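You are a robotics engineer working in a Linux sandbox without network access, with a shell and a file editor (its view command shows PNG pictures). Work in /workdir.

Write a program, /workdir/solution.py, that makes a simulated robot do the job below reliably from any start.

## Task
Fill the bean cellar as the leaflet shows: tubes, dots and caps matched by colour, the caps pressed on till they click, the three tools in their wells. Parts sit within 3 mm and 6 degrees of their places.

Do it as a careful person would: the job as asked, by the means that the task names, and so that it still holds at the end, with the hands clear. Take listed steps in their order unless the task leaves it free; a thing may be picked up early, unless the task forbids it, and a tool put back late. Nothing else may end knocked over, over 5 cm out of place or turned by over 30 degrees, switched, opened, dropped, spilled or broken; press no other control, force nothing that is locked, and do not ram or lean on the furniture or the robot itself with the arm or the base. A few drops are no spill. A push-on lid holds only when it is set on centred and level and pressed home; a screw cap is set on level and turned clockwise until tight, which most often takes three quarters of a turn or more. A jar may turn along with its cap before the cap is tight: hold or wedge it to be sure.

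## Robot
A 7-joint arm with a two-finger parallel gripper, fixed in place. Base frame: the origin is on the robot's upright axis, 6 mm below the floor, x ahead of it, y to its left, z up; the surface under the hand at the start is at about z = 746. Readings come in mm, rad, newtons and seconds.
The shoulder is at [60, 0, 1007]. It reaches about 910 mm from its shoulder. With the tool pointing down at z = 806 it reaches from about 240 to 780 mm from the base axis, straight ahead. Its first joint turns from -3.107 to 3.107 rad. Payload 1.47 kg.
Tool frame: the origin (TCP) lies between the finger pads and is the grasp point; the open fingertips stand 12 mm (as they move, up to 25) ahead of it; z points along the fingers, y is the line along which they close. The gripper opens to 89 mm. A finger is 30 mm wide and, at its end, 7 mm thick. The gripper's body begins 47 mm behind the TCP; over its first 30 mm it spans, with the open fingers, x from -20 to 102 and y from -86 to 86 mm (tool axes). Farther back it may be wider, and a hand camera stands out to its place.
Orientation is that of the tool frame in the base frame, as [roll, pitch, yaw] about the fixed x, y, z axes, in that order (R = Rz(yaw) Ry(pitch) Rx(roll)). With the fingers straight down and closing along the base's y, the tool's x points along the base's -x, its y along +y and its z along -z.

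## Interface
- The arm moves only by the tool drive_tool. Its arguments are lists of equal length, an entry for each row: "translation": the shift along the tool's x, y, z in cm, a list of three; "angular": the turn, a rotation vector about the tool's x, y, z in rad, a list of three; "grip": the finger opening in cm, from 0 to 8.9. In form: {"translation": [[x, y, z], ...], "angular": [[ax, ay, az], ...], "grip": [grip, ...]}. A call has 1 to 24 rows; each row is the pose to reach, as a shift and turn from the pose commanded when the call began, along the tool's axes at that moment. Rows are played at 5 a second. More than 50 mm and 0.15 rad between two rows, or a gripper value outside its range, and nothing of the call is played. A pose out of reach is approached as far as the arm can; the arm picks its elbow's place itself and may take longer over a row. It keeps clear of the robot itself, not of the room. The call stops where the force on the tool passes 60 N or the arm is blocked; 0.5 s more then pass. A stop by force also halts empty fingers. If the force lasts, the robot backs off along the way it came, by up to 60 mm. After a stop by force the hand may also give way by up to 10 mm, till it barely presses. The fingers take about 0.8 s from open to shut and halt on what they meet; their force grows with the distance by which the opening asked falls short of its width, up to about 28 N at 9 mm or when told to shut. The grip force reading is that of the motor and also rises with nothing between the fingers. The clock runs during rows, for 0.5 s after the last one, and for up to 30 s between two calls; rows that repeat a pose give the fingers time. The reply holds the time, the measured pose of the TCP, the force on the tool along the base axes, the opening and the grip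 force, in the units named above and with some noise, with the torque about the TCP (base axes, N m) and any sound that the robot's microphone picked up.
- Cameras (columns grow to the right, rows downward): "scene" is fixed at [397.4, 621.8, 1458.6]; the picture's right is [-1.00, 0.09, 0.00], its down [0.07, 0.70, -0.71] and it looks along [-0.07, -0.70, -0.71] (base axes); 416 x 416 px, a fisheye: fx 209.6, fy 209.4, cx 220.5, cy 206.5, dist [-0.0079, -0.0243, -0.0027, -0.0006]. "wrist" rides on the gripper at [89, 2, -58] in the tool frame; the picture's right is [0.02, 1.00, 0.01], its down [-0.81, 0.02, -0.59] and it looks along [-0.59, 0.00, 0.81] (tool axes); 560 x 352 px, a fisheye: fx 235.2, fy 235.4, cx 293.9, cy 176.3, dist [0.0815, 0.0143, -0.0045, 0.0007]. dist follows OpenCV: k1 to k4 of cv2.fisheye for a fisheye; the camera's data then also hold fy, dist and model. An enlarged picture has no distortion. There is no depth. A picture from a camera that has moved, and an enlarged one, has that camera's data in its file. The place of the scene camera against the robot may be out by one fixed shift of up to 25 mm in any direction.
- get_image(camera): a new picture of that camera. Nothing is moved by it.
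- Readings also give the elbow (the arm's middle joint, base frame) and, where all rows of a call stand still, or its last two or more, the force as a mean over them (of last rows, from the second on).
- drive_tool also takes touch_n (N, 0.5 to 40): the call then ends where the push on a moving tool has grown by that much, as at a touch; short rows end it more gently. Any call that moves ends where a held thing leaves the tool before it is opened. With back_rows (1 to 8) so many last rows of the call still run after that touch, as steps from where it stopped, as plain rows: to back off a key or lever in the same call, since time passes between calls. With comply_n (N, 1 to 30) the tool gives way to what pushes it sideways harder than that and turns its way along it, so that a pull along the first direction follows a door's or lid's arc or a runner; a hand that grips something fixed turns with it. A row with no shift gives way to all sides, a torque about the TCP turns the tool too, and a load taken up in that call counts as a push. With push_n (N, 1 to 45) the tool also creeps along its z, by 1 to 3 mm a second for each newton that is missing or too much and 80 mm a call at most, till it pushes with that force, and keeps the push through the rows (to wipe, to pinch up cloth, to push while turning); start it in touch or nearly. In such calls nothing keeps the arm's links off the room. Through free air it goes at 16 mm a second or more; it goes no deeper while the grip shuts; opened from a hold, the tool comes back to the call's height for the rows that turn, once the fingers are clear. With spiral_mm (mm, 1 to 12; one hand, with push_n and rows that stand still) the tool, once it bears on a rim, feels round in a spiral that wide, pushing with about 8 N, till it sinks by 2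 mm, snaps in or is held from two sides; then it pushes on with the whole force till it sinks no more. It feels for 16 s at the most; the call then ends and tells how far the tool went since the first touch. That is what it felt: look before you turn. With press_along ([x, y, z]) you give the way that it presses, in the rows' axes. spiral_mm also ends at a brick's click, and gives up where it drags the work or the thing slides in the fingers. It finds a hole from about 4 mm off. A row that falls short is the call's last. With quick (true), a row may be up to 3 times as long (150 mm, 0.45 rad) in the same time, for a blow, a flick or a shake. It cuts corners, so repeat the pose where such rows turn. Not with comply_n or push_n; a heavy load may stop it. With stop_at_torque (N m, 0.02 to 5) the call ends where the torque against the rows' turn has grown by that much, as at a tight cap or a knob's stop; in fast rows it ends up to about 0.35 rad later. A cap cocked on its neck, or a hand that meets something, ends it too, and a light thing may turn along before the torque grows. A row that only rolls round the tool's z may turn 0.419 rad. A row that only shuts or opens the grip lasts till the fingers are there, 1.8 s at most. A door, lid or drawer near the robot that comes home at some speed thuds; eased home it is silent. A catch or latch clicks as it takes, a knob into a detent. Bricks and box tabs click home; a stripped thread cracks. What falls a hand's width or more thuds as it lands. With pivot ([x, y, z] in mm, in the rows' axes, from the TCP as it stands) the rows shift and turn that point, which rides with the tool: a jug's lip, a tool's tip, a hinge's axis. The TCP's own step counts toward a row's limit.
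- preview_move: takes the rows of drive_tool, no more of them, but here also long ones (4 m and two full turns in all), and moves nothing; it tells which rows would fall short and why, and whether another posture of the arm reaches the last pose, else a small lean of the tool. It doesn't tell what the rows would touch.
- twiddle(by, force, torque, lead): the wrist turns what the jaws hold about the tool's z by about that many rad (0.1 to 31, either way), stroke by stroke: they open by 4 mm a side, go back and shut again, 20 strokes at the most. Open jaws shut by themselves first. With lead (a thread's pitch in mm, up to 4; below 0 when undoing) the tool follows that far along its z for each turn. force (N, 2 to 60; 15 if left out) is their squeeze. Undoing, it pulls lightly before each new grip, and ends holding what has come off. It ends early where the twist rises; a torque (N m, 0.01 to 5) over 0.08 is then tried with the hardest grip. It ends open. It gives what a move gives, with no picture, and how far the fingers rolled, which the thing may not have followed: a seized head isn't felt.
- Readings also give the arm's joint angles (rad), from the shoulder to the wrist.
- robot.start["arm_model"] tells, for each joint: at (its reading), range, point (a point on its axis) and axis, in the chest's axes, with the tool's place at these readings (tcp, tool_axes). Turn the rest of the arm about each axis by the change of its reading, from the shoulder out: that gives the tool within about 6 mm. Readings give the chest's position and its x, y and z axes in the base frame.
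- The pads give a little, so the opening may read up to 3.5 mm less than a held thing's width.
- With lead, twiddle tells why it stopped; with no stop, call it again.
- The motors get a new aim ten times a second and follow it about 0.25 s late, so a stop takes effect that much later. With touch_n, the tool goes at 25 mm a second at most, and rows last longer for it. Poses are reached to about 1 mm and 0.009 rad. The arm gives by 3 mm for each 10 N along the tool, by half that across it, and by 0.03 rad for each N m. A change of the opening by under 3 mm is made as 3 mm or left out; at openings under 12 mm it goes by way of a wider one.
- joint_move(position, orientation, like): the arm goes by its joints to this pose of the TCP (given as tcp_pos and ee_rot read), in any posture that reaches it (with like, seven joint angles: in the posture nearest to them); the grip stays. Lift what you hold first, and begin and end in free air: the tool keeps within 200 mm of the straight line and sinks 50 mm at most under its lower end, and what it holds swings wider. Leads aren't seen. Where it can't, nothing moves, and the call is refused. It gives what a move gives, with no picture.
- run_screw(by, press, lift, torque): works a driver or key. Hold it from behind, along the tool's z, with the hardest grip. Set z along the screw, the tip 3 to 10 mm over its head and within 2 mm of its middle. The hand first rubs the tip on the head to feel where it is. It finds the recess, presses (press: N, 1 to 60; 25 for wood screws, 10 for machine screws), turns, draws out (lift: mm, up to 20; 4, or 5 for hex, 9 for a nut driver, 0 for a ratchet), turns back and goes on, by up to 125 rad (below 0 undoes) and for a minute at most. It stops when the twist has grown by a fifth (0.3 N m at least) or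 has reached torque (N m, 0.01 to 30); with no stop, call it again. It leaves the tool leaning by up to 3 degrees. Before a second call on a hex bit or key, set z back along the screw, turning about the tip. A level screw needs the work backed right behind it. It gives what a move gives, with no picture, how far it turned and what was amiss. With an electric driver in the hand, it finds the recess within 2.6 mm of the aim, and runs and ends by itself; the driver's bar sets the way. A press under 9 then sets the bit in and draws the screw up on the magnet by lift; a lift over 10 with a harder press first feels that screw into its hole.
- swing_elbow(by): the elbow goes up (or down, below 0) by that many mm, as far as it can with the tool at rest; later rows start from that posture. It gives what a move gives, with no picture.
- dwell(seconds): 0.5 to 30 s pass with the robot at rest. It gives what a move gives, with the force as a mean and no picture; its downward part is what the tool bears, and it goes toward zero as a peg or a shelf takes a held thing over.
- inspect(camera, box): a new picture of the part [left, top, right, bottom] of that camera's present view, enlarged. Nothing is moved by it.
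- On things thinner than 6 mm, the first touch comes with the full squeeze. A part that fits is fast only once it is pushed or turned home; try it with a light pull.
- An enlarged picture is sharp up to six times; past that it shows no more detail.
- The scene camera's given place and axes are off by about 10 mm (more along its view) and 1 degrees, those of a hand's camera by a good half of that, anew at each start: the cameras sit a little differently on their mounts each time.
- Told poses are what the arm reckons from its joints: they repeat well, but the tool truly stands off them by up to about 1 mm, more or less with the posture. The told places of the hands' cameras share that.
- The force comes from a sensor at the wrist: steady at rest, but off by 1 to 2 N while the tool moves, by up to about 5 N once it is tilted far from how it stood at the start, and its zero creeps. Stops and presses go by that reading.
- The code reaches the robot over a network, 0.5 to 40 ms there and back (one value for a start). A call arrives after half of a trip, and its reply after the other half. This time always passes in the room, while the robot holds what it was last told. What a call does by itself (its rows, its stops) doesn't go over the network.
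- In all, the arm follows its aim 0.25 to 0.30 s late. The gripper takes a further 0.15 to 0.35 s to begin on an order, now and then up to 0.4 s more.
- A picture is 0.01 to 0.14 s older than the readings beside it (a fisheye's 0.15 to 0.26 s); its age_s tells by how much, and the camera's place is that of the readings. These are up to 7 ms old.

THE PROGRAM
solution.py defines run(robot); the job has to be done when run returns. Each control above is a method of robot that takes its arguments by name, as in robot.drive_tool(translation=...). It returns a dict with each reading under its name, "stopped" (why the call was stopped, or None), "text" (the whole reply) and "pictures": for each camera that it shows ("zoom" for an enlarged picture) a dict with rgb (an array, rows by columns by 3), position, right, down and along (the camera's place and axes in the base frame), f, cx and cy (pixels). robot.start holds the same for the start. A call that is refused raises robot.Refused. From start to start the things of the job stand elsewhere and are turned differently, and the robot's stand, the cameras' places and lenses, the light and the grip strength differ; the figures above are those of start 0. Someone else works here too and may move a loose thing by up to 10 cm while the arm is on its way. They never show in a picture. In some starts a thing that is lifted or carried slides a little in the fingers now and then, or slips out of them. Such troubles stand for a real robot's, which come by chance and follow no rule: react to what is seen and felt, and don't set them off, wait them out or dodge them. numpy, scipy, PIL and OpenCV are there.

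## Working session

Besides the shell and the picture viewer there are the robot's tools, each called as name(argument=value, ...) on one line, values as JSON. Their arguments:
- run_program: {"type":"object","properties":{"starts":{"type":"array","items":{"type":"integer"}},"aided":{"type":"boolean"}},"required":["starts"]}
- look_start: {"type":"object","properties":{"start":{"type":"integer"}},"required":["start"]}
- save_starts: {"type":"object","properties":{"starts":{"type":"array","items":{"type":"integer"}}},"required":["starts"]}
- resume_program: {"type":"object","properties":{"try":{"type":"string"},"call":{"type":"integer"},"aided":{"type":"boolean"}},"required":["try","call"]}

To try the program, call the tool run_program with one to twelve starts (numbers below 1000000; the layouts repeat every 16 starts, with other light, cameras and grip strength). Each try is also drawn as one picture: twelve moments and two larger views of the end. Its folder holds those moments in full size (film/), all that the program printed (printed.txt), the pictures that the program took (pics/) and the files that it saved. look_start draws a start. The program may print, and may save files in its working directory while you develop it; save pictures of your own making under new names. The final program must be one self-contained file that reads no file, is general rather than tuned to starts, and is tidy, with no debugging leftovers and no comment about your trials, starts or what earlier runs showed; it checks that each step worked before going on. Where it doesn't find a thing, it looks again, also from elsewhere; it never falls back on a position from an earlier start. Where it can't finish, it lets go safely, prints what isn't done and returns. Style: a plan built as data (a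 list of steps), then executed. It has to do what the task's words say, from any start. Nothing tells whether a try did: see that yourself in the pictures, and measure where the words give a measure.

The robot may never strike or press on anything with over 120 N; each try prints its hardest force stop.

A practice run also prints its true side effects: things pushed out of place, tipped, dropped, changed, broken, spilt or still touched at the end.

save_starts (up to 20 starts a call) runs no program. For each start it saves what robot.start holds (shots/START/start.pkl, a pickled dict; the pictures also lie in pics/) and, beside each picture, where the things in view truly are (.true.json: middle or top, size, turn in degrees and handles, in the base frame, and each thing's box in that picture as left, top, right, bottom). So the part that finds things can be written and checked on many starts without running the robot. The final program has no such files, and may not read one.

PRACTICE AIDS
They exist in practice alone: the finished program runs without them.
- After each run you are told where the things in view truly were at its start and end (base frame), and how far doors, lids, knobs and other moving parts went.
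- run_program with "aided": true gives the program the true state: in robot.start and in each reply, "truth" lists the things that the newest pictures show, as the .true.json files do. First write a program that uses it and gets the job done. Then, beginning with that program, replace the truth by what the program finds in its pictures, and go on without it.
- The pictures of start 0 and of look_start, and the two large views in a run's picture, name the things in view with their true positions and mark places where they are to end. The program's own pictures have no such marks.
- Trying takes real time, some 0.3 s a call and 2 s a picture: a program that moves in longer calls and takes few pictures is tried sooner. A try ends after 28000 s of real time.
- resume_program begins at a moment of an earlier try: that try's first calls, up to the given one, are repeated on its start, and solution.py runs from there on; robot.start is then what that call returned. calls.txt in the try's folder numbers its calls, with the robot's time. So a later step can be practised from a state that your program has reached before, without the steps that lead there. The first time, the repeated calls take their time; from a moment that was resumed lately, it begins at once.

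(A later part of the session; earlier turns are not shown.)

```bash
cd /workdir; ls; wc -l src/*.py dev/*.py solution.py; cat dev/mk.sh; cat dev/drops.py
```

```text
__pycache__
dev
pics
runs
shots
solution.py
src
start0
    91 src/a_geometry.py
    81 src/b_view.py
    41 src/bw_hand.py
   129 src/c_block.py
   174 src/d_shapes.py
   176 src/e_match.py
    43 src/ex_leaflet.py
   119 src/f_fit.py
   181 src/g_arm.py
    95 src/h_grasp.py
   331 src/i_scene.py
   345 src/j_job.py
  1806 dev/_cat.py
    76 dev/base0.py
    12 dev/capbias.py
   108 dev/dbg.py
    42 dev/drops.py
    19 dev/exp1.py
    24 dev/exp2.py
    45 dev/exp3.py
    15 dev/exp4.py
  1713 dev/final_v1.py
    31 dev/geo1.py
    32 dev/geo2.py
    27 dev/geo3.py
    22 dev/geo4.py
    18 dev/geo5.py
     9 dev/leaf.py
    11 dev/leaf2.py
    18 dev/leaf3.py
     8 dev/leafrun.py
    17 dev/lib.py
    15 dev/mos.py
    17 dev/scanlib.py
    23 dev/showfit.py
    13 dev/showraw.py
    26 dev/stations.py
    17 dev/sub.py
    19 dev/t1.py
    15 dev/t10.py
    42 dev/t11.py
    13 dev/t12.py
    24 dev/t13.py
    20 dev/t14.py
     9 dev/t15.py
    25 dev/t16.py
    22 dev/t17.py
    21 dev/t18.py
     7 dev/t2.py
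    13 dev/t3.py
    20 dev/t4.py
    20 dev/t5.py
    28 dev/t6.py
    13 dev/t7.py
    15 dev/t8.py
    12 dev/t9.py
  1956 solution.py
  8264 total
#!/bin/bash
cd /workdir
if [ "$1" = final ]; then cat src/*.py > solution.py; else cat src/*.py dev/dbg.py $1 > solution.py; fi
python3 -m py_compile solution.py && wc -l solution.py


# ======== random injected drops
class _Rand(dict):
    def get(s, k, d=0):
        if k not in s: s[k] = int(_G['rng'].random() < _P['cap' if 'cap' in k else 'tube' if 'tube' in k else 'tool'])
        return s[k]
_P = dict(cap=.35, tube=.35, tool=.6)
_G['drops'] = _Rand()
def _drop(s, kw):
    n = len(kw['grip']); k = int(s.rng.integers(0, n - 2)); g = kw['grip'][0]
    T = (kw['translation'] + kw['translation'][-1:] * 4)[:k + 4]; A = (kw['angular'] + kw['angular'][-1:] * 4)[:k + 4]
    s.r.drive_tool(translation=T, angular=A, grip=[g] * k + [min(8.9, g + 2.5)] * 4); _G['n'] += 1
    _ev('DROP ' + str(_G['step']))
    return s.r.drive_tool(translation=[[0, 0, 0]] * 2, angular=[[0, 0, 0]] * 2, grip=[g] * 2)
_Spy.drop = _drop
_init = _Spy.__init__
def _i(s, r): _init(s, r); s.rng = _G['rng'] = np.random.default_rng()
_Spy.__init__ = _i
_gone = set()
_seek0 = Scene.seek
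def _seek(sc, step):
    try: return _seek0(sc, step)
    except Trouble as e:
        if 'not found' in str(e): _gone.add(step); print('GONE', step, _G['last'].get(_name(step), {}).get('centre'))
        raise
Scene.seek = _seek
def _remaining(j):
    for s in _rem(j):
        if s not in _gone and (j.attempts[s] >= 7 or _G.get('last', {}).get(_name(s), {}).get('centre', [0, 0, 800])[2] < 700) and not j.arm.held:
            _gone.add(s); t = _G['last'].get(_name(s), {}); print('GIVEUP', _G['n'], s, t.get('centre'), t.get('tilt'))
    return [s for s in _rem(j) if s not in _gone and not (s.shape is CAP and s.tube in _gone)]
Job.remaining = _remaining
_att = Job.attempt
def _attempt(j, label, action, *a):
    import io, contextlib
    b = io.StringIO()
    with contextlib.redirect_stdout(b): r = _att(j, label, action, *a)
    for l in b.getvalue().splitlines():
        if 'slipped' not in l: print(_G['n'], l[:60])
    return r
Job.attempt = _attempt
```

```bash
cd /workdir; cat src/j_job.py
```

```text
# ---------------------------------------------------------------- doing the job


class Job:
    def __init__(self, robot):
        self.arm = Arm(robot)
        self.scene = Scene(self.arm)
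        self.done, self.pressed = [], []
        self.attempts = collections.Counter()
        self.holding = None  # the step whose part was taken last
        self.origin = None   # the pose at which it was taken
        self.tried = collections.defaultdict(list)  # step -> poses at which it was tried to take its part

    # -- taking a part

    def choose_pose(self, step, point, held_point, tilt, opening):
        """The cost and the tool's axes of the best way to bring a point in the tool's axes to a point."""
        scene = self.scene
        surroundings = scene.surroundings(step, step.tube)
        watched = at_height(point, scene.block.top[2]) + np.outer((0, 15, 30), UP)
        options = []
        for yaw in scene.block.yaw + np.arange(24) * np.pi / 12:
            axes = tool_axes(yaw, tilt)
            position = point - axes @ held_point
            roll = abs(wrap(yaw - azimuth(position)))
            cost = surroundings.cost(position, axes, opening) + roll + 4 * max(0, roll - 2.2)
            options.append((cost + 7 * scene.hidden((position, axes), watched, step, step.tube), axes))
        return min(options, key=lambda option: option[0])

    def choose_upright_pose(self, step, foot, held, width):
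        """The same for standing a part of this width on a point."""
        tilt = upright_tilt(held)
        return self.choose_pose(step, foot, held.foot, tilt, width + 10) if -1.0 < tilt < 1.35 else (np.inf, None)

    def placing_cost(self, step, held, width):
        """How awkward it is to get a part held like this to its place, if need be by way of a new grasp."""
        cost, _ = self.choose_upright_pose(step, self.scene.seat(step).foot, held, width)
        if np.isinf(cost) and step in self.scene.homes:
            cost = DETOUR + self.choose_upright_pose(step, self.scene.homes[step], held, width)[0]
        return min(cost, 2 * DETOUR)

    def choose_grasp(self, step):
        """The grasp that is best both where the part is and where it is to go."""
        body, surroundings = self.scene.bodies[step], self.scene.surroundings(step)
        placing, best, best_cost = {}, None, np.inf if self.attempts[step] > 2 else DETOUR / 2
        for grasp in grasps(body):
            if grasp.cost >= best_cost:
                break
            held, position = grasp.held(body), body.foot + grasp.offset
            repeats = sum(np.linalg.norm(place - position) < 15 and axes[:, 0] @ grasp.axes[:, 0] > 0.8
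                          for place, axes in self.tried[step])
            cost = grasp.cost + 25 * repeats
            cost += max(surroundings.cost(position, grasp.axes, gap) for gap in (grasp.opening, grasp.width - 8))
            hold = tuple(np.rint(held.foot))
            if cost < best_cost and hold not in placing:
                placing[hold] = self.placing_cost(step, held, grasp.width)
            if cost < best_cost and cost + placing[hold] < best_cost:
                best, best_cost = grasp, cost + placing[hold]
        if best is None:
            raise Trouble("there is no good way to take it")
        return best

    def reach_for(self, step, grasp):
        """Bring the open fingers round a part, looking at it on the way and once more there."""
        arm, scene = self.arm, self.scene
        body = scene.bodies[step]
        position = body.foot + grasp.offset
        lowest = (box_corners(hand_boxes(grasp.opening)) @ grasp.axes.T + position)[..., 2].min()
        near = body.top + 12 - lowest
        far = max(scene.height(CLEAR_HEIGHT) - lowest, near)
        arm.rise(scene.height(TRAVEL_HEIGHT))
        arm.opening = grasp.opening
        scene.go_over(position + far * UP, grasp.axes)
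        arm.feel_to(scene.sight(step).foot + grasp.offset + near * UP)
        body = scene.sight(step) if far > near + 30 else scene.bodies[step]
        arm.feel_to(body.foot + grasp.offset)
        if np.linalg.norm(scene.sight(step).middle - body.middle) > 3.5:
            raise Trouble("it has shifted")

    def take(self, step):
        arm, scene = self.arm, self.scene
        grasp = self.choose_grasp(step)
        self.tried[step].append((scene.bodies[step].foot + grasp.offset, grasp.axes))
        self.reach_for(step, grasp)
        body = scene.bodies.pop(step)
        scene.lost.pop(step, None)
        arm.set_opening(grasp.width - 12)
        if abs(arm.width - grasp.width + 1) > 4:
            arm.set_opening(grasp.opening)
            raise Trouble("the fingers did not close on it")
        if body.lean < 0.02:
            scene.homes.setdefault(step, body.foot)
        self.holding, self.origin, arm.clicked = step, (arm.position, arm.axes), False
        arm.hold(body)
        arm.held = replace(arm.held, foot=arm.held.foot * (1, 0, 1), axis=unit(arm.held.axis * (1, 0, 1)))
        arm.line(arm.aim + 20 * UP, step=7.0)

    def gauge_held(self, view):
        """Measure how the part sits in the fingers, where it may have slid or swivelled."""
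        arm, body = self.arm, self.arm.in_hand()
        across = unit(np.cross(body.axis, arm.axes[:, 1]))
        frame = np.column_stack([across, np.cross(body.axis, across), body.axis])
        kept, kept_match = refine(view, body, frame, np.array([0.5, 0.5, 0.15, 1.0, 1.5]), np.full(5, 0.01))
        slides = np.arange(6, body.shape.grip_from - body.shape.height + 6, -1.5)
        nudges = lattice(np.arange(-9, 9.1, 1.5), [0], slides, [0], np.arange(-24, 24.1, 2))
        slid, slid_match = measure(view, body, frame, nudges, np.array([5, 0.5, 10, 1.0, 10]))
        if max(kept_match, slid_match) < 0.28:
            raise Trouble("it does not show in the fingers")
        slide, swivel = np.linalg.norm(slid.middle - kept.middle), angle_between(slid.axis, kept.axis)
        doubt = min(0.004 * slide + 2 * max(swivel - 0.015, 0), 0.15) if slide > 1.2 else 0.1
        arm.hold(slid if slid_match > kept_match + doubt else kept)

    # -- setting a part down

    def pose_for(self, foot, axes):
        """The pose near these axes at which the held part stands upright on a point."""
        axes = swing(axes @ self.arm.held.axis, UP) @ axes
        return foot - axes @ self.arm.held.foot, axes

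    def mouth(self, step):
        """Where the part's foot is as it starts to go in or on."""
        if step.shape is CAP:
            return self.scene.bodies[step.tube].at(TUBE.height)
        return self.scene.seat(step).at(WELL_DEPTH)

    def depth(self, step):
        return self.mouth(step)[2] - self.arm.in_hand().foot[2]

    def hover(self, step):
        """Hold the part upright, high over its place."""
        arm, foot = self.arm, self.scene.seat(step).foot
        cost, axes = self.choose_upright_pose(step, foot, arm.held, arm.width)
        if not np.isfinite(cost):
            self.put_back()
            raise Trouble("held like this, there is no room for the hand at its place")
        self.scene.carry_over(*self.pose_for(foot, axes))

    def carry(self, step):
        """Bring the part to just over its place, after a look at both."""
        arm, scene = self.arm, self.scene
        self.hover(step)
        self.gauge_held(arm.close_up(arm.in_hand().skin()))
        if not scene.follow_block(arm.close_up(scene.block.rim())):
            scene.refind_block()
        if step.shape is CAP and not scene.verify(step.tube):
            self.done.remove(step.tube)
            raise Trouble("its tube is not in place")
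        self.hover(step)
        arm.line(*self.pose_for(at_height(self.mouth(step), scene.height(CLEAR_HEIGHT)), arm.aim_axes))
        arm.feel_to(*self.pose_for(self.mouth(step) + 8 * UP, arm.aim_axes))

    def line_up(self, step):
        """Measure the part and its place in one picture."""
        arm, scene = self.arm, self.scene
        around = at_height(self.mouth(step), scene.block.top[2]) + 55 * heading(np.arange(8) * np.pi / 4)
        view = arm.close_up(np.vstack([arm.in_hand().skin(), around]))
        self.gauge_held(view)
        if step.shape is not CAP:
            scene.follow_block(view)
            return
        tube = scene.bodies[step.tube]
        if not scene.shows_seated(step.tube, view):
            scene.bodies[step.tube] = tube

    def enter(self, step):
        """Tap at the mouth, and in a small ring round it, till the part goes in."""
        arm = self.arm
        ring = heading(np.arctan2(arm.axes[1, 0], arm.axes[0, 0]) + np.array([3, 2, 4, 1, 5, 0]) * np.pi / 3)
        for count, offset in enumerate([np.zeros(3), *(0.8 * ring)]):
            if count % 3 == 0:
                self.line_up(step)
            arm.line(*self.pose_for(self.mouth(step) + offset + 2 * UP, arm.aim_axes))
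            arm.line(arm.aim - 10 * UP, step=0.8, touch_n=5 if step.shape is CAP else 2.5)
            if self.depth(step) > 5.5:
                return
            arm.line(arm.aim + 2.5 * UP, rest=2)
        arm.line(*self.pose_for(self.mouth(step), arm.aim_axes))
        arm.play([(arm.aim, arm.aim_axes)] * 3, push_n=8, spiral_mm=4, press_along=(-UP @ arm.aim_axes).tolist())
        if self.depth(step) < 3:
            raise Trouble("it did not go in")

    def let_go(self):
        """Open the fingers a little and lift them clear; gives the part as it was left."""
        arm, body = self.arm, self.arm.in_hand()
        arm.held = None
        arm.set_opening(arm.width + 10)
        arm.rise(max(body.top + 55, self.scene.height(160)), step=15.0, rest=2)
        return body

    def place(self, step):
        arm, scene = self.arm, self.scene
        self.carry(step)
        self.enter(step)
        full = self.mouth(step)[2] - scene.seat(step).foot[2]
        arm.line(arm.aim - (full - self.depth(step) + 6) * UP, step=1.5, touch_n=8 if step.shape is CAP else 4)
        if self.depth(step) < full / 2:
            raise Trouble("it stuck on the way in")
        self.let_go()
        if not scene.verify(step):
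            raise Trouble("it does not sit in its place")
        if arm.clicked:
            self.pressed.append(step)

    def set_down(self, position, axes):
        """Lower the held part from over a pose till it bears on something, and leave it there."""
        arm, scene = self.arm, self.scene
        scene.carry_over(position, axes)
        if arm.line(position + 8 * UP, step=5.0, touch_n=3):
            arm.line(position - 30 * UP, step=1.0, touch_n=2)
        scene.bodies[self.holding] = self.let_go()

    def rests(self, step):
        """The ways to leave a part for a while, the best first: its lean and the spots that it may rest on."""
        scene = self.scene
        board = scene.height(BOARD_HEIGHT)
        own = [scene.homes[step]] if step in scene.homes else []
        if step.shape is CAP:  # on its side it topples, unless it is cradled in the mouth of its tube
            lying = np.pi / 2 - 0.1, [scene.bodies[step.tube].at(TUBE.height - 5)] if scene.seated(step.tube) else []
        else:
            on_boards = [at_height(home, board) for home in scene.homes.values() if home[2] > scene.height(2.5)]
            lying = np.pi / 2 - step.shape.lying_slope / 2, on_boards
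        return (0.0, own), lying, (np.pi, [at_height(home, board) for home in own])

    def resting_pose(self, lean, spots):
        """The best pose at which the held part rests so on one of the spots and can be taken anew, or None."""
        held, opening = self.arm.held, self.arm.width + 10
        surroundings = self.scene.surroundings(self.holding.tube)
        tilt = upright_tilt(held) - np.sign(upright_tilt(held)) * lean
        best, best_cost = None, np.inf if abs(tilt) < 1.4 else -np.inf
        for spot, yaw in itertools.product(spots, np.arange(24) * np.pi / 12):
            axes = tool_axes(yaw, tilt)
            body = held.moved(axes, 0.0)
            position = spot - at_height(body.at(0.375 * body.shape.height), body.bottom)
            near = surroundings.points[surroundings.points[:, 2] > spot[2] - 5]
            gap = cdist((body.skin() + position)[:, :2], near[:, :2]).min(initial=45)
            cost = surroundings.cost(position, axes, opening) + abs(wrap(yaw - azimuth(spot))) - gap / 2
            if body.slant > LEAN_LIMIT:
                from_head = tool_axes(np.arctan2(-body.axis[1], -body.axis[0]), 0.8)
                cost += min(surroundings.cost(position, from_head, opening), 60)
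            if gap > 2 and cost < best_cost:
                best, best_cost = (position, axes), cost
        return best

    def put_back(self):
        """Put the held part down so that it can be taken anew; at worst, as it was taken."""
        poses = itertools.starmap(self.resting_pose, self.rests(self.holding))
        self.set_down(*next(filter(None, poses), self.origin))

    def press(self, step):
        """Press a cap with the shut fingers, harder and harder till it clicks."""
        arm, top = self.arm, self.scene.bodies[step].at(CAP.height)
        for tilt in (0.0, 0.1, 0.2, 0.3, 0.45):
            fingertip = np.array([-13.0 if tilt else 0.0, 0.0, fingertip_reach(0.0)])
            cost, axes = self.choose_pose(step, top, fingertip, tilt, 0.0)
            if np.isfinite(cost):
                break
        position = top - axes @ fingertip
        self.scene.go_over(position + 20 * UP, axes)
        arm.set_opening(0.0)
        arm.clicked = False
        if arm.line(position - 8 * UP, step=2.0, touch_n=4):
            del self.scene.bodies[step]
            raise Trouble("the fingers did not meet the cap")
        spot = arm.position
        while not arm.clicked and arm.force[2] < PRESS_FORCE and spot[2] - arm.aim[2] < 45:
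            easing = at_height(spot - arm.position + 0.3 * arm.force, 0.0)
            if not arm.line(arm.aim + easing - (5 if arm.force[2] < 36 else 2.5) * UP, step=2.5):
                break
        arm.line(spot)
        arm.rise(position[2] + 40)
        if not arm.clicked:
            raise Trouble("it did not click")
        self.pressed.append(step)

    # -- the steps

    def perform(self, step):
        """One attempt at a step, from wherever its part now is."""
        arm, scene = self.arm, self.scene
        if arm.held and (self.holding != step or self.attempts[step] % 2 == 1):
            self.put_back()
        if not arm.held and (step not in scene.bodies or self.attempts[step] > 1):
            scene.seek(step)
            scene.refind_block()
        if not arm.held and not scene.seated(step):
            self.take(step)
        if arm.held:
            self.place(step)
        if step.shape is CAP and step not in self.pressed:
            self.press(step)
        self.done.append(step)

    def look_over(self):
        """Look at every part once more; a step whose part has left its place is taken up again."""
        scene = self.scene
        scene.refind_block()
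        block = scene.block
        side = min(block.yaw - np.pi / 2, block.yaw + np.pi / 2, key=lambda yaw: abs(wrap(yaw - azimuth(block.top))))
        scene.go_over(at_height(block.top + 50 * heading(side), scene.height(190)), tool_axes(side))
        self.done = list(filter(scene.verify, self.done))

    def withdraw(self):
        """Put down what is still held and lift the hand clear."""
        if self.arm.held:
            self.put_back()
        self.arm.rise(self.scene.height(TRAVEL_HEIGHT + 40))

    def attempt(self, label, action, *arguments):
        """Run an action; tells whether it went without trouble."""
        try:
            action(*arguments)
        except (Trouble, self.arm.robot.Refused) as trouble:
            print(f"{label}: {trouble}")
            return False
        return True

    def remaining(self):
        return [step for step in PLAN if step not in self.done]

    def next_step(self):
        """A step of the first open stage; one that has failed twice waits till the others have had their turn."""
        for stage in STAGES:
            steps = [step for step in stage if step in self.remaining()]
            if steps:
                step = min(steps, key=lambda step: self.attempts[step] // 2)
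                return step if self.attempts[step] < MAX_ATTEMPTS else None
        return None

    def work(self):
        for look in (self.scene.study_block, self.scene.survey):
            if not any(self.attempt("first look", look) for _ in range(3)):
                return
        while step := self.next_step():
            self.attempts[step] += 1
            self.attempt(step, self.perform, step)
            if not self.remaining():
                self.attempt("last look", self.look_over)


def run(robot):
    job = Job(robot)
    job.work()
    job.attempt("withdrawing", job.withdraw)
    left = job.remaining()
    print("Not done: " + ", ".join(map(str, left)) if left else "The bean cellar is filled.")
```

```bash
cd /workdir; cat src/i_scene.py src/g_arm.py
```

```text
# ---------------------------------------------------------------- the plan


@dataclass(frozen=True)
class Step:
    """Put one part in its place: by the dot of its colour, or in a well."""
    shape: Shape
    colour: str = None
    well: int = None

    @property
    def tube(self):
        return Step(TUBE, self.colour)

    def __str__(self):
        return f"{self.colour} {self.shape.name}" if self.colour else self.shape.name


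# One stage for each picture of the leaflet; within a stage the order is free.
STAGES = [
    [Step(TUBE, "red"), Step(TUBE, "orange"), Step(TUBE, "yellow")],
    [Step(TUBE, "green"), Step(TUBE, "blue"), Step(TUBE, "purple")],
    [Step(CAP, "red"), Step(CAP, "orange"), Step(CAP, "yellow")],
    [Step(CAP, "green"), Step(CAP, "blue"), Step(CAP, "purple")],
    [Step(FUNNEL, well=0)],
    [Step(MISTER, well=1)],
    [Step(BRUSH, well=2)],
]
PLAN = [step for stage in STAGES for step in stage]
MAX_ATTEMPTS = 10

WELL_DEPTH = 28.0       # at scale 1, as the next three
CAP_OVERLAP = 12.0
BOARD_HEIGHT = 16.0
RESTING_HEIGHTS = (0.0, 5.0, BOARD_HEIGHT, 40.0)  # on the table, in a board's well, on a board, on the block
CLEAR_HEIGHT = 122.0    # over the table; no part reaches this high
SURVEY_HEIGHT = 315.0   # of the TCP
SURVEY_STATIONS = ((-0.85, 380), (-0.35, 380), (0.15, 380), (0.6, 380), (1.05, 380),  # bearing from the block's,
                   (0.9, 590), (0.6, 590), (0.25, 590), (-0.2, 590), (-0.6, 590))     # distance from the shoulder
SIDE_LOOKS = ((0, 0), (1.2, 0), (-1.2, 0), (2.3, 0), (-2.3, 0), (0, 1.0), (0.8, 1.0), (-0.8, 1.0))  # roll, tilt
DOWNWARD_TILT = 0.57    # of the tool, for the camera to look down
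PRESS_FORCE = 47.0
DETOUR = 100.0          # cost of having to put a part down and take it anew


# ---------------------------------------------------------------- knowing where things are


class Scene:
    """What is known of the table, and the looks that keep it up to date."""

    def __init__(self, arm):
        self.arm = arm
        self.block = self.leaflet = None
        self.first_views = []
        self.holes = {}     # colour -> its hole in the block's drawing
        self.bodies = {}    # step -> its part, where that is known to stand
        self.homes = {}     # step -> a point on which its part has stood upright
        self.lost = {}      # step -> where its part was missed
        self.hues = dict(zip(COLOURS, range(6)))  # colour -> its hue in this light

    def height(self, over_table):
        return (self.block.table_z if self.block else ROUGH_TABLE_Z) + over_table

    def others(self, *steps):
        return [body for step, body in self.bodies.items() if step not in steps]

    def hiders(self, *steps):
        return self.others(*steps) + ([self.arm.in_hand()] if self.arm.held else [])

    def surroundings(self, *steps):
        top = self.block.point(lattice(np.linspace(-140, 140, 36), np.linspace(-57.5, 57.5, 12)))
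        things = filter(None, [self.leaflet, *self.others(*steps)])
        return Surroundings(self.height(0), np.vstack([top] + [thing.skin() for thing in things]))

    def hidden(self, pose, points, *steps):
        """The share of the points that the other parts hide from the camera at this pose."""
        eye = self.arm.eye_at(*pose)
        return np.mean(np.any([body.hides(eye, points, 2.0) for body in self.others(*steps)], 0))

    def seat(self, step):
        """The part of a step as it is to end."""
        scale = self.block.scale
        foot = self.block.point(self.holes[step.colour] if step.colour else WELLS[step.well])
        lift = TUBE.height - CAP_OVERLAP if step.shape is CAP else 0.0
        return Body(step.shape, scale, foot + scale * (lift - WELL_DEPTH) * UP, hue=self.hues.get(step.colour))

    def seated(self, step):
        """Whether the part is in its place; a cap may still have to be pressed down."""
        if step not in self.bodies or self.bodies[step].lean > 0.1:
            return False
        error = self.bodies[step].middle - self.seat(step).middle
        return np.hypot(*error[:2]) < 3 and -3 < error[2] < (9 if step.shape is CAP else 3)

    # -- getting about

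    def go(self, position, axes):
        """Travel at height; the arm's posture is set anew where it has wound itself up."""
        arm = self.arm
        arm.rise(min(position[2], self.height(TRAVEL_HEIGHT)))
        if arm.wound_up() or not arm.travel(position, axes):
            arm.rise(self.height(TRAVEL_HEIGHT + 50))
            arm.unwind(polar(azimuth(position), 480, self.height(SURVEY_HEIGHT)), yaw_of(axes))
            if not arm.travel(position, axes):
                raise Trouble("the arm did not get there")

    def carry_over(self, position, axes):
        """Bring the held part to over a pose, no higher than it takes to clear everything."""
        arm, surroundings = self.arm, self.surroundings()
        low = self.height(CLEAR_HEIGHT) + np.linalg.norm(arm.held.skin(), axis=1).max()
        way = route((at_height(arm.aim, low), arm.aim_axes), (at_height(position, low), axes), 40.0)
        free = all(surroundings.room(*pose, arm.width) > 9 for pose in way)
        self.go(at_height(position, low if free else self.height(TRAVEL_HEIGHT)), axes)

    def go_over(self, position, axes):
        """Travel above everything and come down to a pose that is clear of it all."""
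        self.go(at_height(position, max(self.height(TRAVEL_HEIGHT), position[2])), axes)
        if self.arm.aim[2] > position[2] + 3 and not self.arm.line(position, rest=2):
            raise Trouble("the way down was blocked")

    def face(self, point, distance):
        """Turn the camera on a point, from above where the arm reaches that far."""
        for tilt in (DOWNWARD_TILT, 0.3, 0.8, 1.0, 0.0):
            position, axes = self.arm.facing_pose(point, tool_axes(azimuth(point), tilt), distance)
            if within_reach(position, axes) and radius(position) < 680:
                return self.go_over(position, axes)
        raise Trouble("it is out of sight")

    def viewpoints(self, step, body):
        """Poses for slanting looks at a part from different sides, the freest first."""
        surroundings, poses = self.surroundings(), []
        lowest = self.height(TRAVEL_HEIGHT if self.arm.held else CLEAR_HEIGHT + 45)
        for roll, tilt in SIDE_LOOKS:
            position, axes = self.arm.facing_pose(body.middle, tool_axes(azimuth(body.middle) + roll, tilt), 210)
            pose = at_height(position, max(position[2], lowest)), axes
            if surroundings.cost(*pose, FULL_OPENING) == 0:
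                poses.append(pose)
        return sorted(poses, key=lambda pose: round(self.hidden(pose, body.skin(), step), 1))

    # -- the block

    def find_block(self):
        arm = self.arm
        bearing = azimuth(arm.position)
        block = spot_block(View(arm.lens), at_height(arm.position, self.height(40)), 560)
        arm.rise(self.height(330))
        arm.unwind(polar(bearing, 460, self.height(340)), bearing)
        bearings = sorted(np.arange(-1.8, 1.9, 0.45), key=lambda angle: abs(angle - bearing))
        while True:
            if block:
                self.face(block.top, 300)
                view = arm.close_up(block.rim())
                block = spot_block(view, block.top, 220)
                if block and fit_block(view, block, OPENINGS, (0, 1, 3, 4), (4, 2))[2] > 0.6:
                    return block, view
            if not bearings:
                raise Trouble("the block was not found")
            bearing = bearings.pop(0)
            self.go(polar(bearing, 480, self.height(340)), tool_axes(bearing, DOWNWARD_TILT))
            block = spot_block(arm.snapshot(), at_height(arm.position, self.height(40)), 450)

    def study_block(self):
        """Look at the block from many sides, which also tells how the camera sits on the hand."""
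        arm = self.arm
        block, view = self.find_block()
        views = [view]
        for roll, tilt, distance, along in ((1.4, 0.0, 280, -30), (2.4, 0.0, 190, 50), (0.5, 0.0, 190, -50),
                                            (-1.0, 0.0, 190, 50), (-2.4, 0.0, 190, -50), (-1.4, 0.5, 300, 0)):
            axes = tool_axes(azimuth(block.top) + roll, tilt)
            pose = arm.facing_pose(block.point((along, 0)), axes, distance)
            if within_reach(*pose) and arm.travel(*pose):
                views.append(arm.close_up(block.rim()))
        sightings = []
        for view in views:
            seen = spot_block(view, block.top, 220)
            if seen:
                sightings.append((view.picture, fit_block(view, seen, OPENINGS, (0, 1, 3, 4), (4, 2))[1]))
        fix, block, _ = calibrate(sightings, block)
        sightings = [(v.picture, block_edges(View(v.picture, fix), block, OPENINGS, 1.5)) for v in views]
        fix, block, misfit = calibrate(sightings, block)
        if misfit > 1.0 or len(views) < 4:
            raise Trouble("the views of the block do not agree")
        arm.fix, self.block = fix, block
        views = [View(view.picture, fix) for view in views]
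        hues = [hue_of([(view, block.point(dot[None])) for view in views]) for dot in DOTS]
        self.holes = dict(zip(colour_names(hues), HOLES))

    def shift_block(self, block):
        """Note the block's new place; what sits in it has gone along."""
        axes = turn((block.yaw - self.block.yaw) * UP)
        for step in filter(self.seated, PLAN):
            self.bodies[step] = self.bodies[step].moved(axes, block.top - axes @ self.block.top)
        self.block = block

    def follow_block(self, view, guess=None):
        """Measure the block anew by the dots and holes that show; tells whether that worked."""
        guess, hiders = guess or self.block, self.hiders()
        marks = [i for i, mark in enumerate(guess.point(MARKS)[:, None])
                 if view.shows(view.project(mark))[0] and not any(b.hides(view.eye, mark, 3.0)[0] for b in hiders)]
        if len(marks) < 2:
            return False
        free = (0, 1, 3) if np.ptp(MARKS[marks, 0]) > 120 else (0, 1)
        block, _, share = fit_block(view, guess, marks, free, (4, 2, 1.2))
        if share > 0.6:
            self.shift_block(block)
        return share > 0.6

    def refind_block(self):
        for distance in (330, 400):
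            self.face(self.block.top, distance)
            if self.follow_block(self.arm.close_up(self.block.rim())):
                return
            guess = spot_block(self.arm.snapshot(), self.block.top, 300)
            if guess and self.follow_block(self.arm.close_up(guess.rim()), replace(guess, scale=self.block.scale)):
                return
        raise Trouble("the block is not where it was")

    # -- the parts

    def scan(self, stations, height, ground, earlier=()):
        """A survey from (bearing, distance) stations, and those points on the ground that are worth searching."""
        self.arm.rise(self.height(TRAVEL_HEIGHT))
        self.arm.opening = FULL_OPENING
        views = []
        for bearing, distance in stations:
            self.go(polar(bearing, np.clip(distance, 340, 620), self.height(height)), tool_axes(bearing, DOWNWARD_TILT))
            views.append(self.arm.snapshot())
        self.first_views = self.first_views or views
        self.leaflet = self.leaflet or find_leaflet(views, self.block)
        survey = Survey(views, self.others(), earlier)
        if earlier:
            return survey, survey.stirred(ground)
        return survey, ground[~self.leaflet.covers(ground)] if self.leaflet else ground

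    def scan_table(self, aside=0.0, earlier=()):
        middle = azimuth(self.block.top)
        ground = lattice(np.arange(-900, 1000, 5), np.arange(-900, 900, 5), [self.height(0)])
        inside = (np.abs(radius(ground.T) - 560) < 320) & (np.abs(wrap(azimuth(ground.T) - middle)) < 1.3)
        stations = [(middle + (1 + aside) * offset - aside, distance) for offset, distance in SURVEY_STATIONS]
        return self.scan(stations, SURVEY_HEIGHT, ground[inside], earlier)

    def scan_round(self, point):
        bearing, distance = azimuth(point), np.clip(radius(point) - 40, 400, 600)
        stations = [(bearing + aside / distance, distance + out) for aside, out in ((-120, 20), (0, -90), (120, 20))]
        offsets = lattice(np.arange(-200, 201, 5), np.arange(-200, 201, 5), [0])
        ground = at_height(point, self.height(0)) + offsets[np.linalg.norm(offsets, axis=1) < 200]
        return self.scan(stations, TRAVEL_HEIGHT, ground)

    def survey(self):
        survey, ground = self.scan_table()
        for shape in (CAP, FUNNEL, TUBE, MISTER, BRUSH):
            steps = [step for step in PLAN if step.shape is shape]
            trials = Body(shape, self.block.scale, ground + (BOARD_HEIGHT if shape is CAP else 2.5) * UP)
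            polished = [survey.polish(body, False) for _, body in survey.search(trials, len(steps) + 2)]
            found = [body for _, body in best_distinct(polished, len(steps), 20)]
            hues = [survey.hue(body) for body in found]
            if shape.tinted and found:
                steps = [Step(shape, colour) for colour in colour_names(hues)]
            for step, body, hue in zip(steps, found, hues):
                if shape is CAP and hue_gap(hue, self.hues[step.colour]) < 0.7:
                    self.hues[step.colour] = hue
                self.bodies[step] = replace(body, hue=self.hues.get(step.colour))

    def examine(self, step, guesses, views=()):
        """Measure a part close up, near one of the guesses; tells whether it is there."""
        views = views or [self.arm.close_up(guesses[0].skin())]
        hiders = self.hiders(step) + [self.block]
        evidence, (match, view, body) = max((weigh(views, guess, hiders) for guess in guesses), key=lambda w: w[0])
        if evidence <= 0:
            self.bodies.pop(step, None)
            self.lost.setdefault(step, guesses[0].middle)
            return False
        self.bodies[step] = body
        levels = [self.seat(step).foot[2]] if self.seated(step) else self.height(body.scale * np.array(RESTING_HEIGHTS))
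        fits = [settle(view, body, level, hiders) for level in levels if abs(level - body.bottom) < 9]
        self.bodies[step], _ = max(fits + [(body, match - 0.1)], key=lambda fit: fit[1])
        return True

    def sight(self, step):
        if not self.examine(step, [self.bodies[step]]):
            raise Trouble("it is no longer where it was")
        return self.bodies[step]

    def shows_seated(self, step, *views):
        return self.examine(step, [self.seat(step)], views) and self.seated(step)

    def verify(self, step):
        """Whether a part is in its place, by a look from here or else from other sides."""
        if self.shows_seated(step):
            return True
        for pose in self.viewpoints(step, self.seat(step))[:3]:
            self.go_over(*pose)
            if self.shows_seated(step):
                return True
        return False

    def confirm(self, step, guess):
        """Whether looks from three sides agree that a part is near the guess, one way round or the other."""
        guesses, views = guess.variants(), []
        for pose in self.viewpoints(step, guess)[:3]:
            self.go_over(*pose)
            views.append(self.arm.close_up(np.vstack([body.skin() for body in guesses])))
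        return self.examine(step, guesses, views)

    def candidates(self, step, survey, ground):
        """Where a stray part may be, standing, lying or leaning; the likeliest first."""
        model = self.seat(step)
        leans = ((0.0, 1), (0.45, 6), (0.95, 12), (np.pi / 2 - step.shape.lying_slope, 24), (np.pi, 1))
        axes = [np.sin(lean) * way + np.cos(lean) * UP for lean, count in leans if lean <= step.shape.max_lean
                for way in heading(np.arange(count) * 2 * np.pi / count)]
        found = []
        for axis, level in itertools.product(axes, (0, BOARD_HEIGHT, 40)):
            found += survey.search(model.resting(ground + model.scale * level * UP, axis), 2)
        found += survey.search(replace(model, foot=np.array([self.seat(other).foot for other in PLAN])), 1)
        polished = [survey.polish(body, True) for _, body in best_distinct(found, 20, 14)]
        return [body for score, body in best_distinct(polished, 3, 20) if score > 0.07]

    def seek(self, step):
        """Look for a part where it was left, round where it was missed, and all over the table."""
        if step in self.bodies and self.confirm(step, self.bodies[step]):
            return
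        nearby = functools.partial(self.scan_round, self.lost.get(step, self.arm.position))
        changes = functools.partial(self.scan_table, earlier=self.first_views)
        scans = [nearby, changes] if step in self.lost else [changes, nearby]
        for scan in scans + [functools.partial(self.scan_table, aside=0.15)]:
            if any(self.confirm(step, body) for body in self.candidates(step, *scan())):
                self.lost.pop(step, None)
                return
        raise Trouble("it was not found")


# ---------------------------------------------------------------- the arm

FULL_OPENING = 89.0
MAX_ROWS = 24
WRIST_BEHIND, WRIST_ASIDE = 247.0, 76.0  # from the TCP
FULL_STRETCH = 632.0
FOREARM_RADIUS = 62.0


class Trouble(Exception):
    """A step did not go as planned."""


def stretch(position, axes):
    """The least distance from the shoulder to the wrist at this pose of the tool."""
    flange = position - WRIST_BEHIND * axes[:, 2] - SHOULDER
    along = flange @ axes[:, 2]
    return np.hypot(along, np.linalg.norm(flange - along * axes[:, 2]) - WRIST_ASIDE)


def within_reach(position, axes):
    roll = wrap(yaw_of(axes) - azimuth(position))
    return 190.0 < stretch(position, axes) < FULL_STRETCH and abs(roll) < 2.65


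def forearm(position, axes):
    """Points along the forearm from the wrist on, as low as it may lie."""
    flange = position - WRIST_BEHIND * axes[:, 2]
    aside = -heading(azimuth(flange)) - 2 * UP
    wrist = flange + WRIST_ASIDE * unit(aside - (aside @ axes[:, 2]) * axes[:, 2])
    return wrist + np.arange(0, 201, 40)[:, None] * unit(SHOULDER + 100 * UP - wrist)


def route(first, last, step):
    """Poses that lead round the shoulder, rolling the way that the wrist's range allows and drawing in if need be."""
    def coordinates(position, axes):
        roll, pitch, yaw = Rotation.from_matrix(axes).as_euler("xyz")
        return np.array([azimuth(position), radius(position), position[2],
                         roll % (2 * np.pi), pitch, wrap(yaw - azimuth(position))])

    start = coordinates(*first)
    change = coordinates(*last) - start
    rolling = np.hypot(abs(change[0] + change[5]) + abs(change[3]), change[4])
    for inward in (0, 40, 80, 130, 180):
        round_way, out_way = change[0] * max(start[1], radius(last[0])), abs(change[1]) + np.pi * inward
        count = int(np.ceil(max(np.linalg.norm([round_way, out_way, change[2]]) / step, rolling / 0.13, 1)))
        shares = np.cumsum([0.3, 0.7] + [1.0] * (count - 1) + [0.7, 0.3]) / (count + 1)
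        way = start + shares[:, None] * change
        way[:, 1] -= inward * np.sin(np.pi * shares)
        poses = [(polar(*c[:3]), Rotation.from_euler("xyz", [c[3], c[4], c[5] + c[0]]).as_matrix()) for c in way]
        stretches = [stretch(*pose) for pose in poses]
        if max(stretches) < max(FULL_STRETCH, stretches[0] + 1, stretches[-1] + 1):
            break
    return poses


class Arm:
    """Moves in the base frame, and pictures from the hand's camera."""

    def __init__(self, robot):
        self.robot = robot
        self.opening = FULL_OPENING
        self.held = None    # the part in the fingers, in the tool's axes
        self.clicked = False
        self.fix = np.zeros(6)
        self.read(robot.start)
        self.lens = robot.start["pictures"]["wrist"]
        view = View(self.lens)
        self.camera_place = (view.eye - self.position) @ self.axes
        self.camera_axes = self.axes.T @ view.axes

    def read(self, reply, commanded=None):
        self.position = np.array(reply["tcp_pos"], float)
        self.axes = Rotation.from_euler("xyz", reply["ee_rot"]).as_matrix()
        self.width = reply["grip_width"]
        self.force = np.array(reply["contact_force"], float)
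        self.joints = reply["joint angles"]
        self.clicked |= bool(re.search("heard:.*(snap|click)", reply["text"]))
        if commanded:
            self.track(*commanded)
        else:
            self.aim, self.aim_axes, self.aim_readings = self.position, self.axes, 1
        if self.held and self.width < self.opening + 2:
            self.held = None
            raise Trouble("it slipped out of the fingers")

    def track(self, position, axes):
        """Rows count from the commanded pose, so that is kept as the aim; free moves pull it to the readings."""
        way = np.linalg.norm(position - self.aim)
        free = way > 3 and np.linalg.norm(self.force) < 6.5
        self.aim_readings = min(self.aim_readings + free, 5)
        gain, error = free / self.aim_readings, self.position - position
        self.aim = position + free * np.clip(max(way / 300, np.linalg.norm(error) - 1), gain, 1) * error
        self.aim_axes = turn(gain * Rotation.from_matrix(self.axes @ axes.T).as_rotvec()) @ axes

    def in_hand(self):
        return self.held.moved(self.axes, self.position)

    def hold(self, body):
        self.held = body.moved(self.axes.T, -self.position @ self.axes)

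    def play(self, poses, **options):
        """Run through the poses; tells whether the last one was reached without a stop."""
        for first in range(0, len(poses), MAX_ROWS):
            rows = poses[first:first + MAX_ROWS]
            reply = self.robot.drive_tool(
                translation=[((p - self.aim) @ self.aim_axes / 10).tolist() for p, _ in rows],
                angular=[Rotation.from_matrix(self.aim_axes.T @ a).as_rotvec().tolist() for _, a in rows],
                grip=[float(self.opening) / 10] * len(rows), **options)
            arrived = not reply["stopped"] and "out of reach" not in reply["text"]
            self.read(reply, rows[-1] if arrived and "push_n" not in options else None)
            if not arrived:
                return False
        return True

    def line(self, position, axes=None, step=30.0, rest=0, **options):
        """Go straight, at most step mm a row, and stay there for rest more rows."""
        rotvec = Rotation.from_matrix((self.aim_axes if axes is None else axes) @ self.aim_axes.T).as_rotvec()
        count = int(np.ceil(max(np.linalg.norm(position - self.aim) / step, np.linalg.norm(rotvec) / 0.1, 1)))
        poses = [(self.aim + share * (position - self.aim), turn(share * rotvec) @ self.aim_axes)
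                 for share in np.arange(1, count + 1) / count]
        return self.play(poses + poses[-1:] * rest, **options)

    def feel_to(self, position, axes=None, rest=2):
        """Go straight and slowly to a pose, on a way that should be free."""
        arrived = self.line(position, axes, step=5.0, rest=rest, touch_n=5)
        if not arrived and np.linalg.norm(self.position - position) > 3:
            raise Trouble("something was in the way")

    def rise(self, z, **options):
        return self.aim[2] >= z or self.line(at_height(self.aim, z), **options)

    def travel(self, position, axes):
        """Go to a pose through free air, gently if a part is held."""
        poses = route((self.aim, self.aim_axes), (position, axes), 24.0 if self.held else 42.0)
        return self.play(poses + poses[-1:] * 2)

    def wrist_overturned(self):
        return abs(self.joints[4]) > 1.57 and self.joints[5] < 0

    def wound_up(self):
        return abs(self.joints[2]) > 2.2 if self.held else abs(self.joints[2]) > 1.3 or self.wrist_overturned()

    def unwind(self, position, yaw):
        """Go to a high place by the joints, with the elbow up and the wrist rolled the short way."""
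        if self.wrist_overturned():  # it only turns back with the fingers raised
            self.travel(polar(azimuth(self.aim), 500, position[2]), tool_axes(azimuth(self.aim), 1.3))
        like = [azimuth(position), 0.0, 0.0, 1.8, 0.0, 1.3, -wrap(yaw - azimuth(position))]
        self.read(self.robot.joint_move(position=position.tolist(), orientation=[np.pi, 0.0, float(wrap(yaw))],
                                        like=[float(angle) for angle in like]))

    def set_opening(self, opening):
        self.opening = np.clip(opening, 0.0, FULL_OPENING)
        self.play([(self.aim, self.aim_axes)] * 2)

    def eye_at(self, position, axes):
        return position + axes @ self.camera_place

    def facing_pose(self, target, axes, distance):
        """The tool's pose that has the target at this distance, in the free part of the picture."""
        return target - axes @ (distance * self.camera_axes @ (0.0, -0.15, 0.99) + self.camera_place), axes

    def snapshot(self):
        return self.view_of(self.robot.get_image(camera="wrist")["pictures"]["wrist"])

    def close_up(self, points):
        """An enlarged picture of the part of the view that holds these points."""
        right, down, along = (self.axes @ self.camera_axes).T
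        view = View({**self.lens, "position": self.eye_at(self.position, self.axes),
                     "right": right, "down": down, "along": along}, self.fix)
        pixels = view.project(points)
        low = np.clip(pixels.min(0) - 10, 0, view.size - 40)
        high = np.clip(pixels.max(0) + 10, low + 40, view.size)
        box = [int(value) for value in (*low, *high)]
        return self.view_of(self.robot.inspect(camera="wrist", box=box)["pictures"]["zoom"])

    def view_of(self, picture):
        fingers = box_corners(hand_boxes(self.width)[[0, 1, 2, 4, 5, 6]]) @ self.axes.T + self.position
        return View({**picture, "hand": (self.position, self.axes, self.width)}, self.fix).without(fingers)
```

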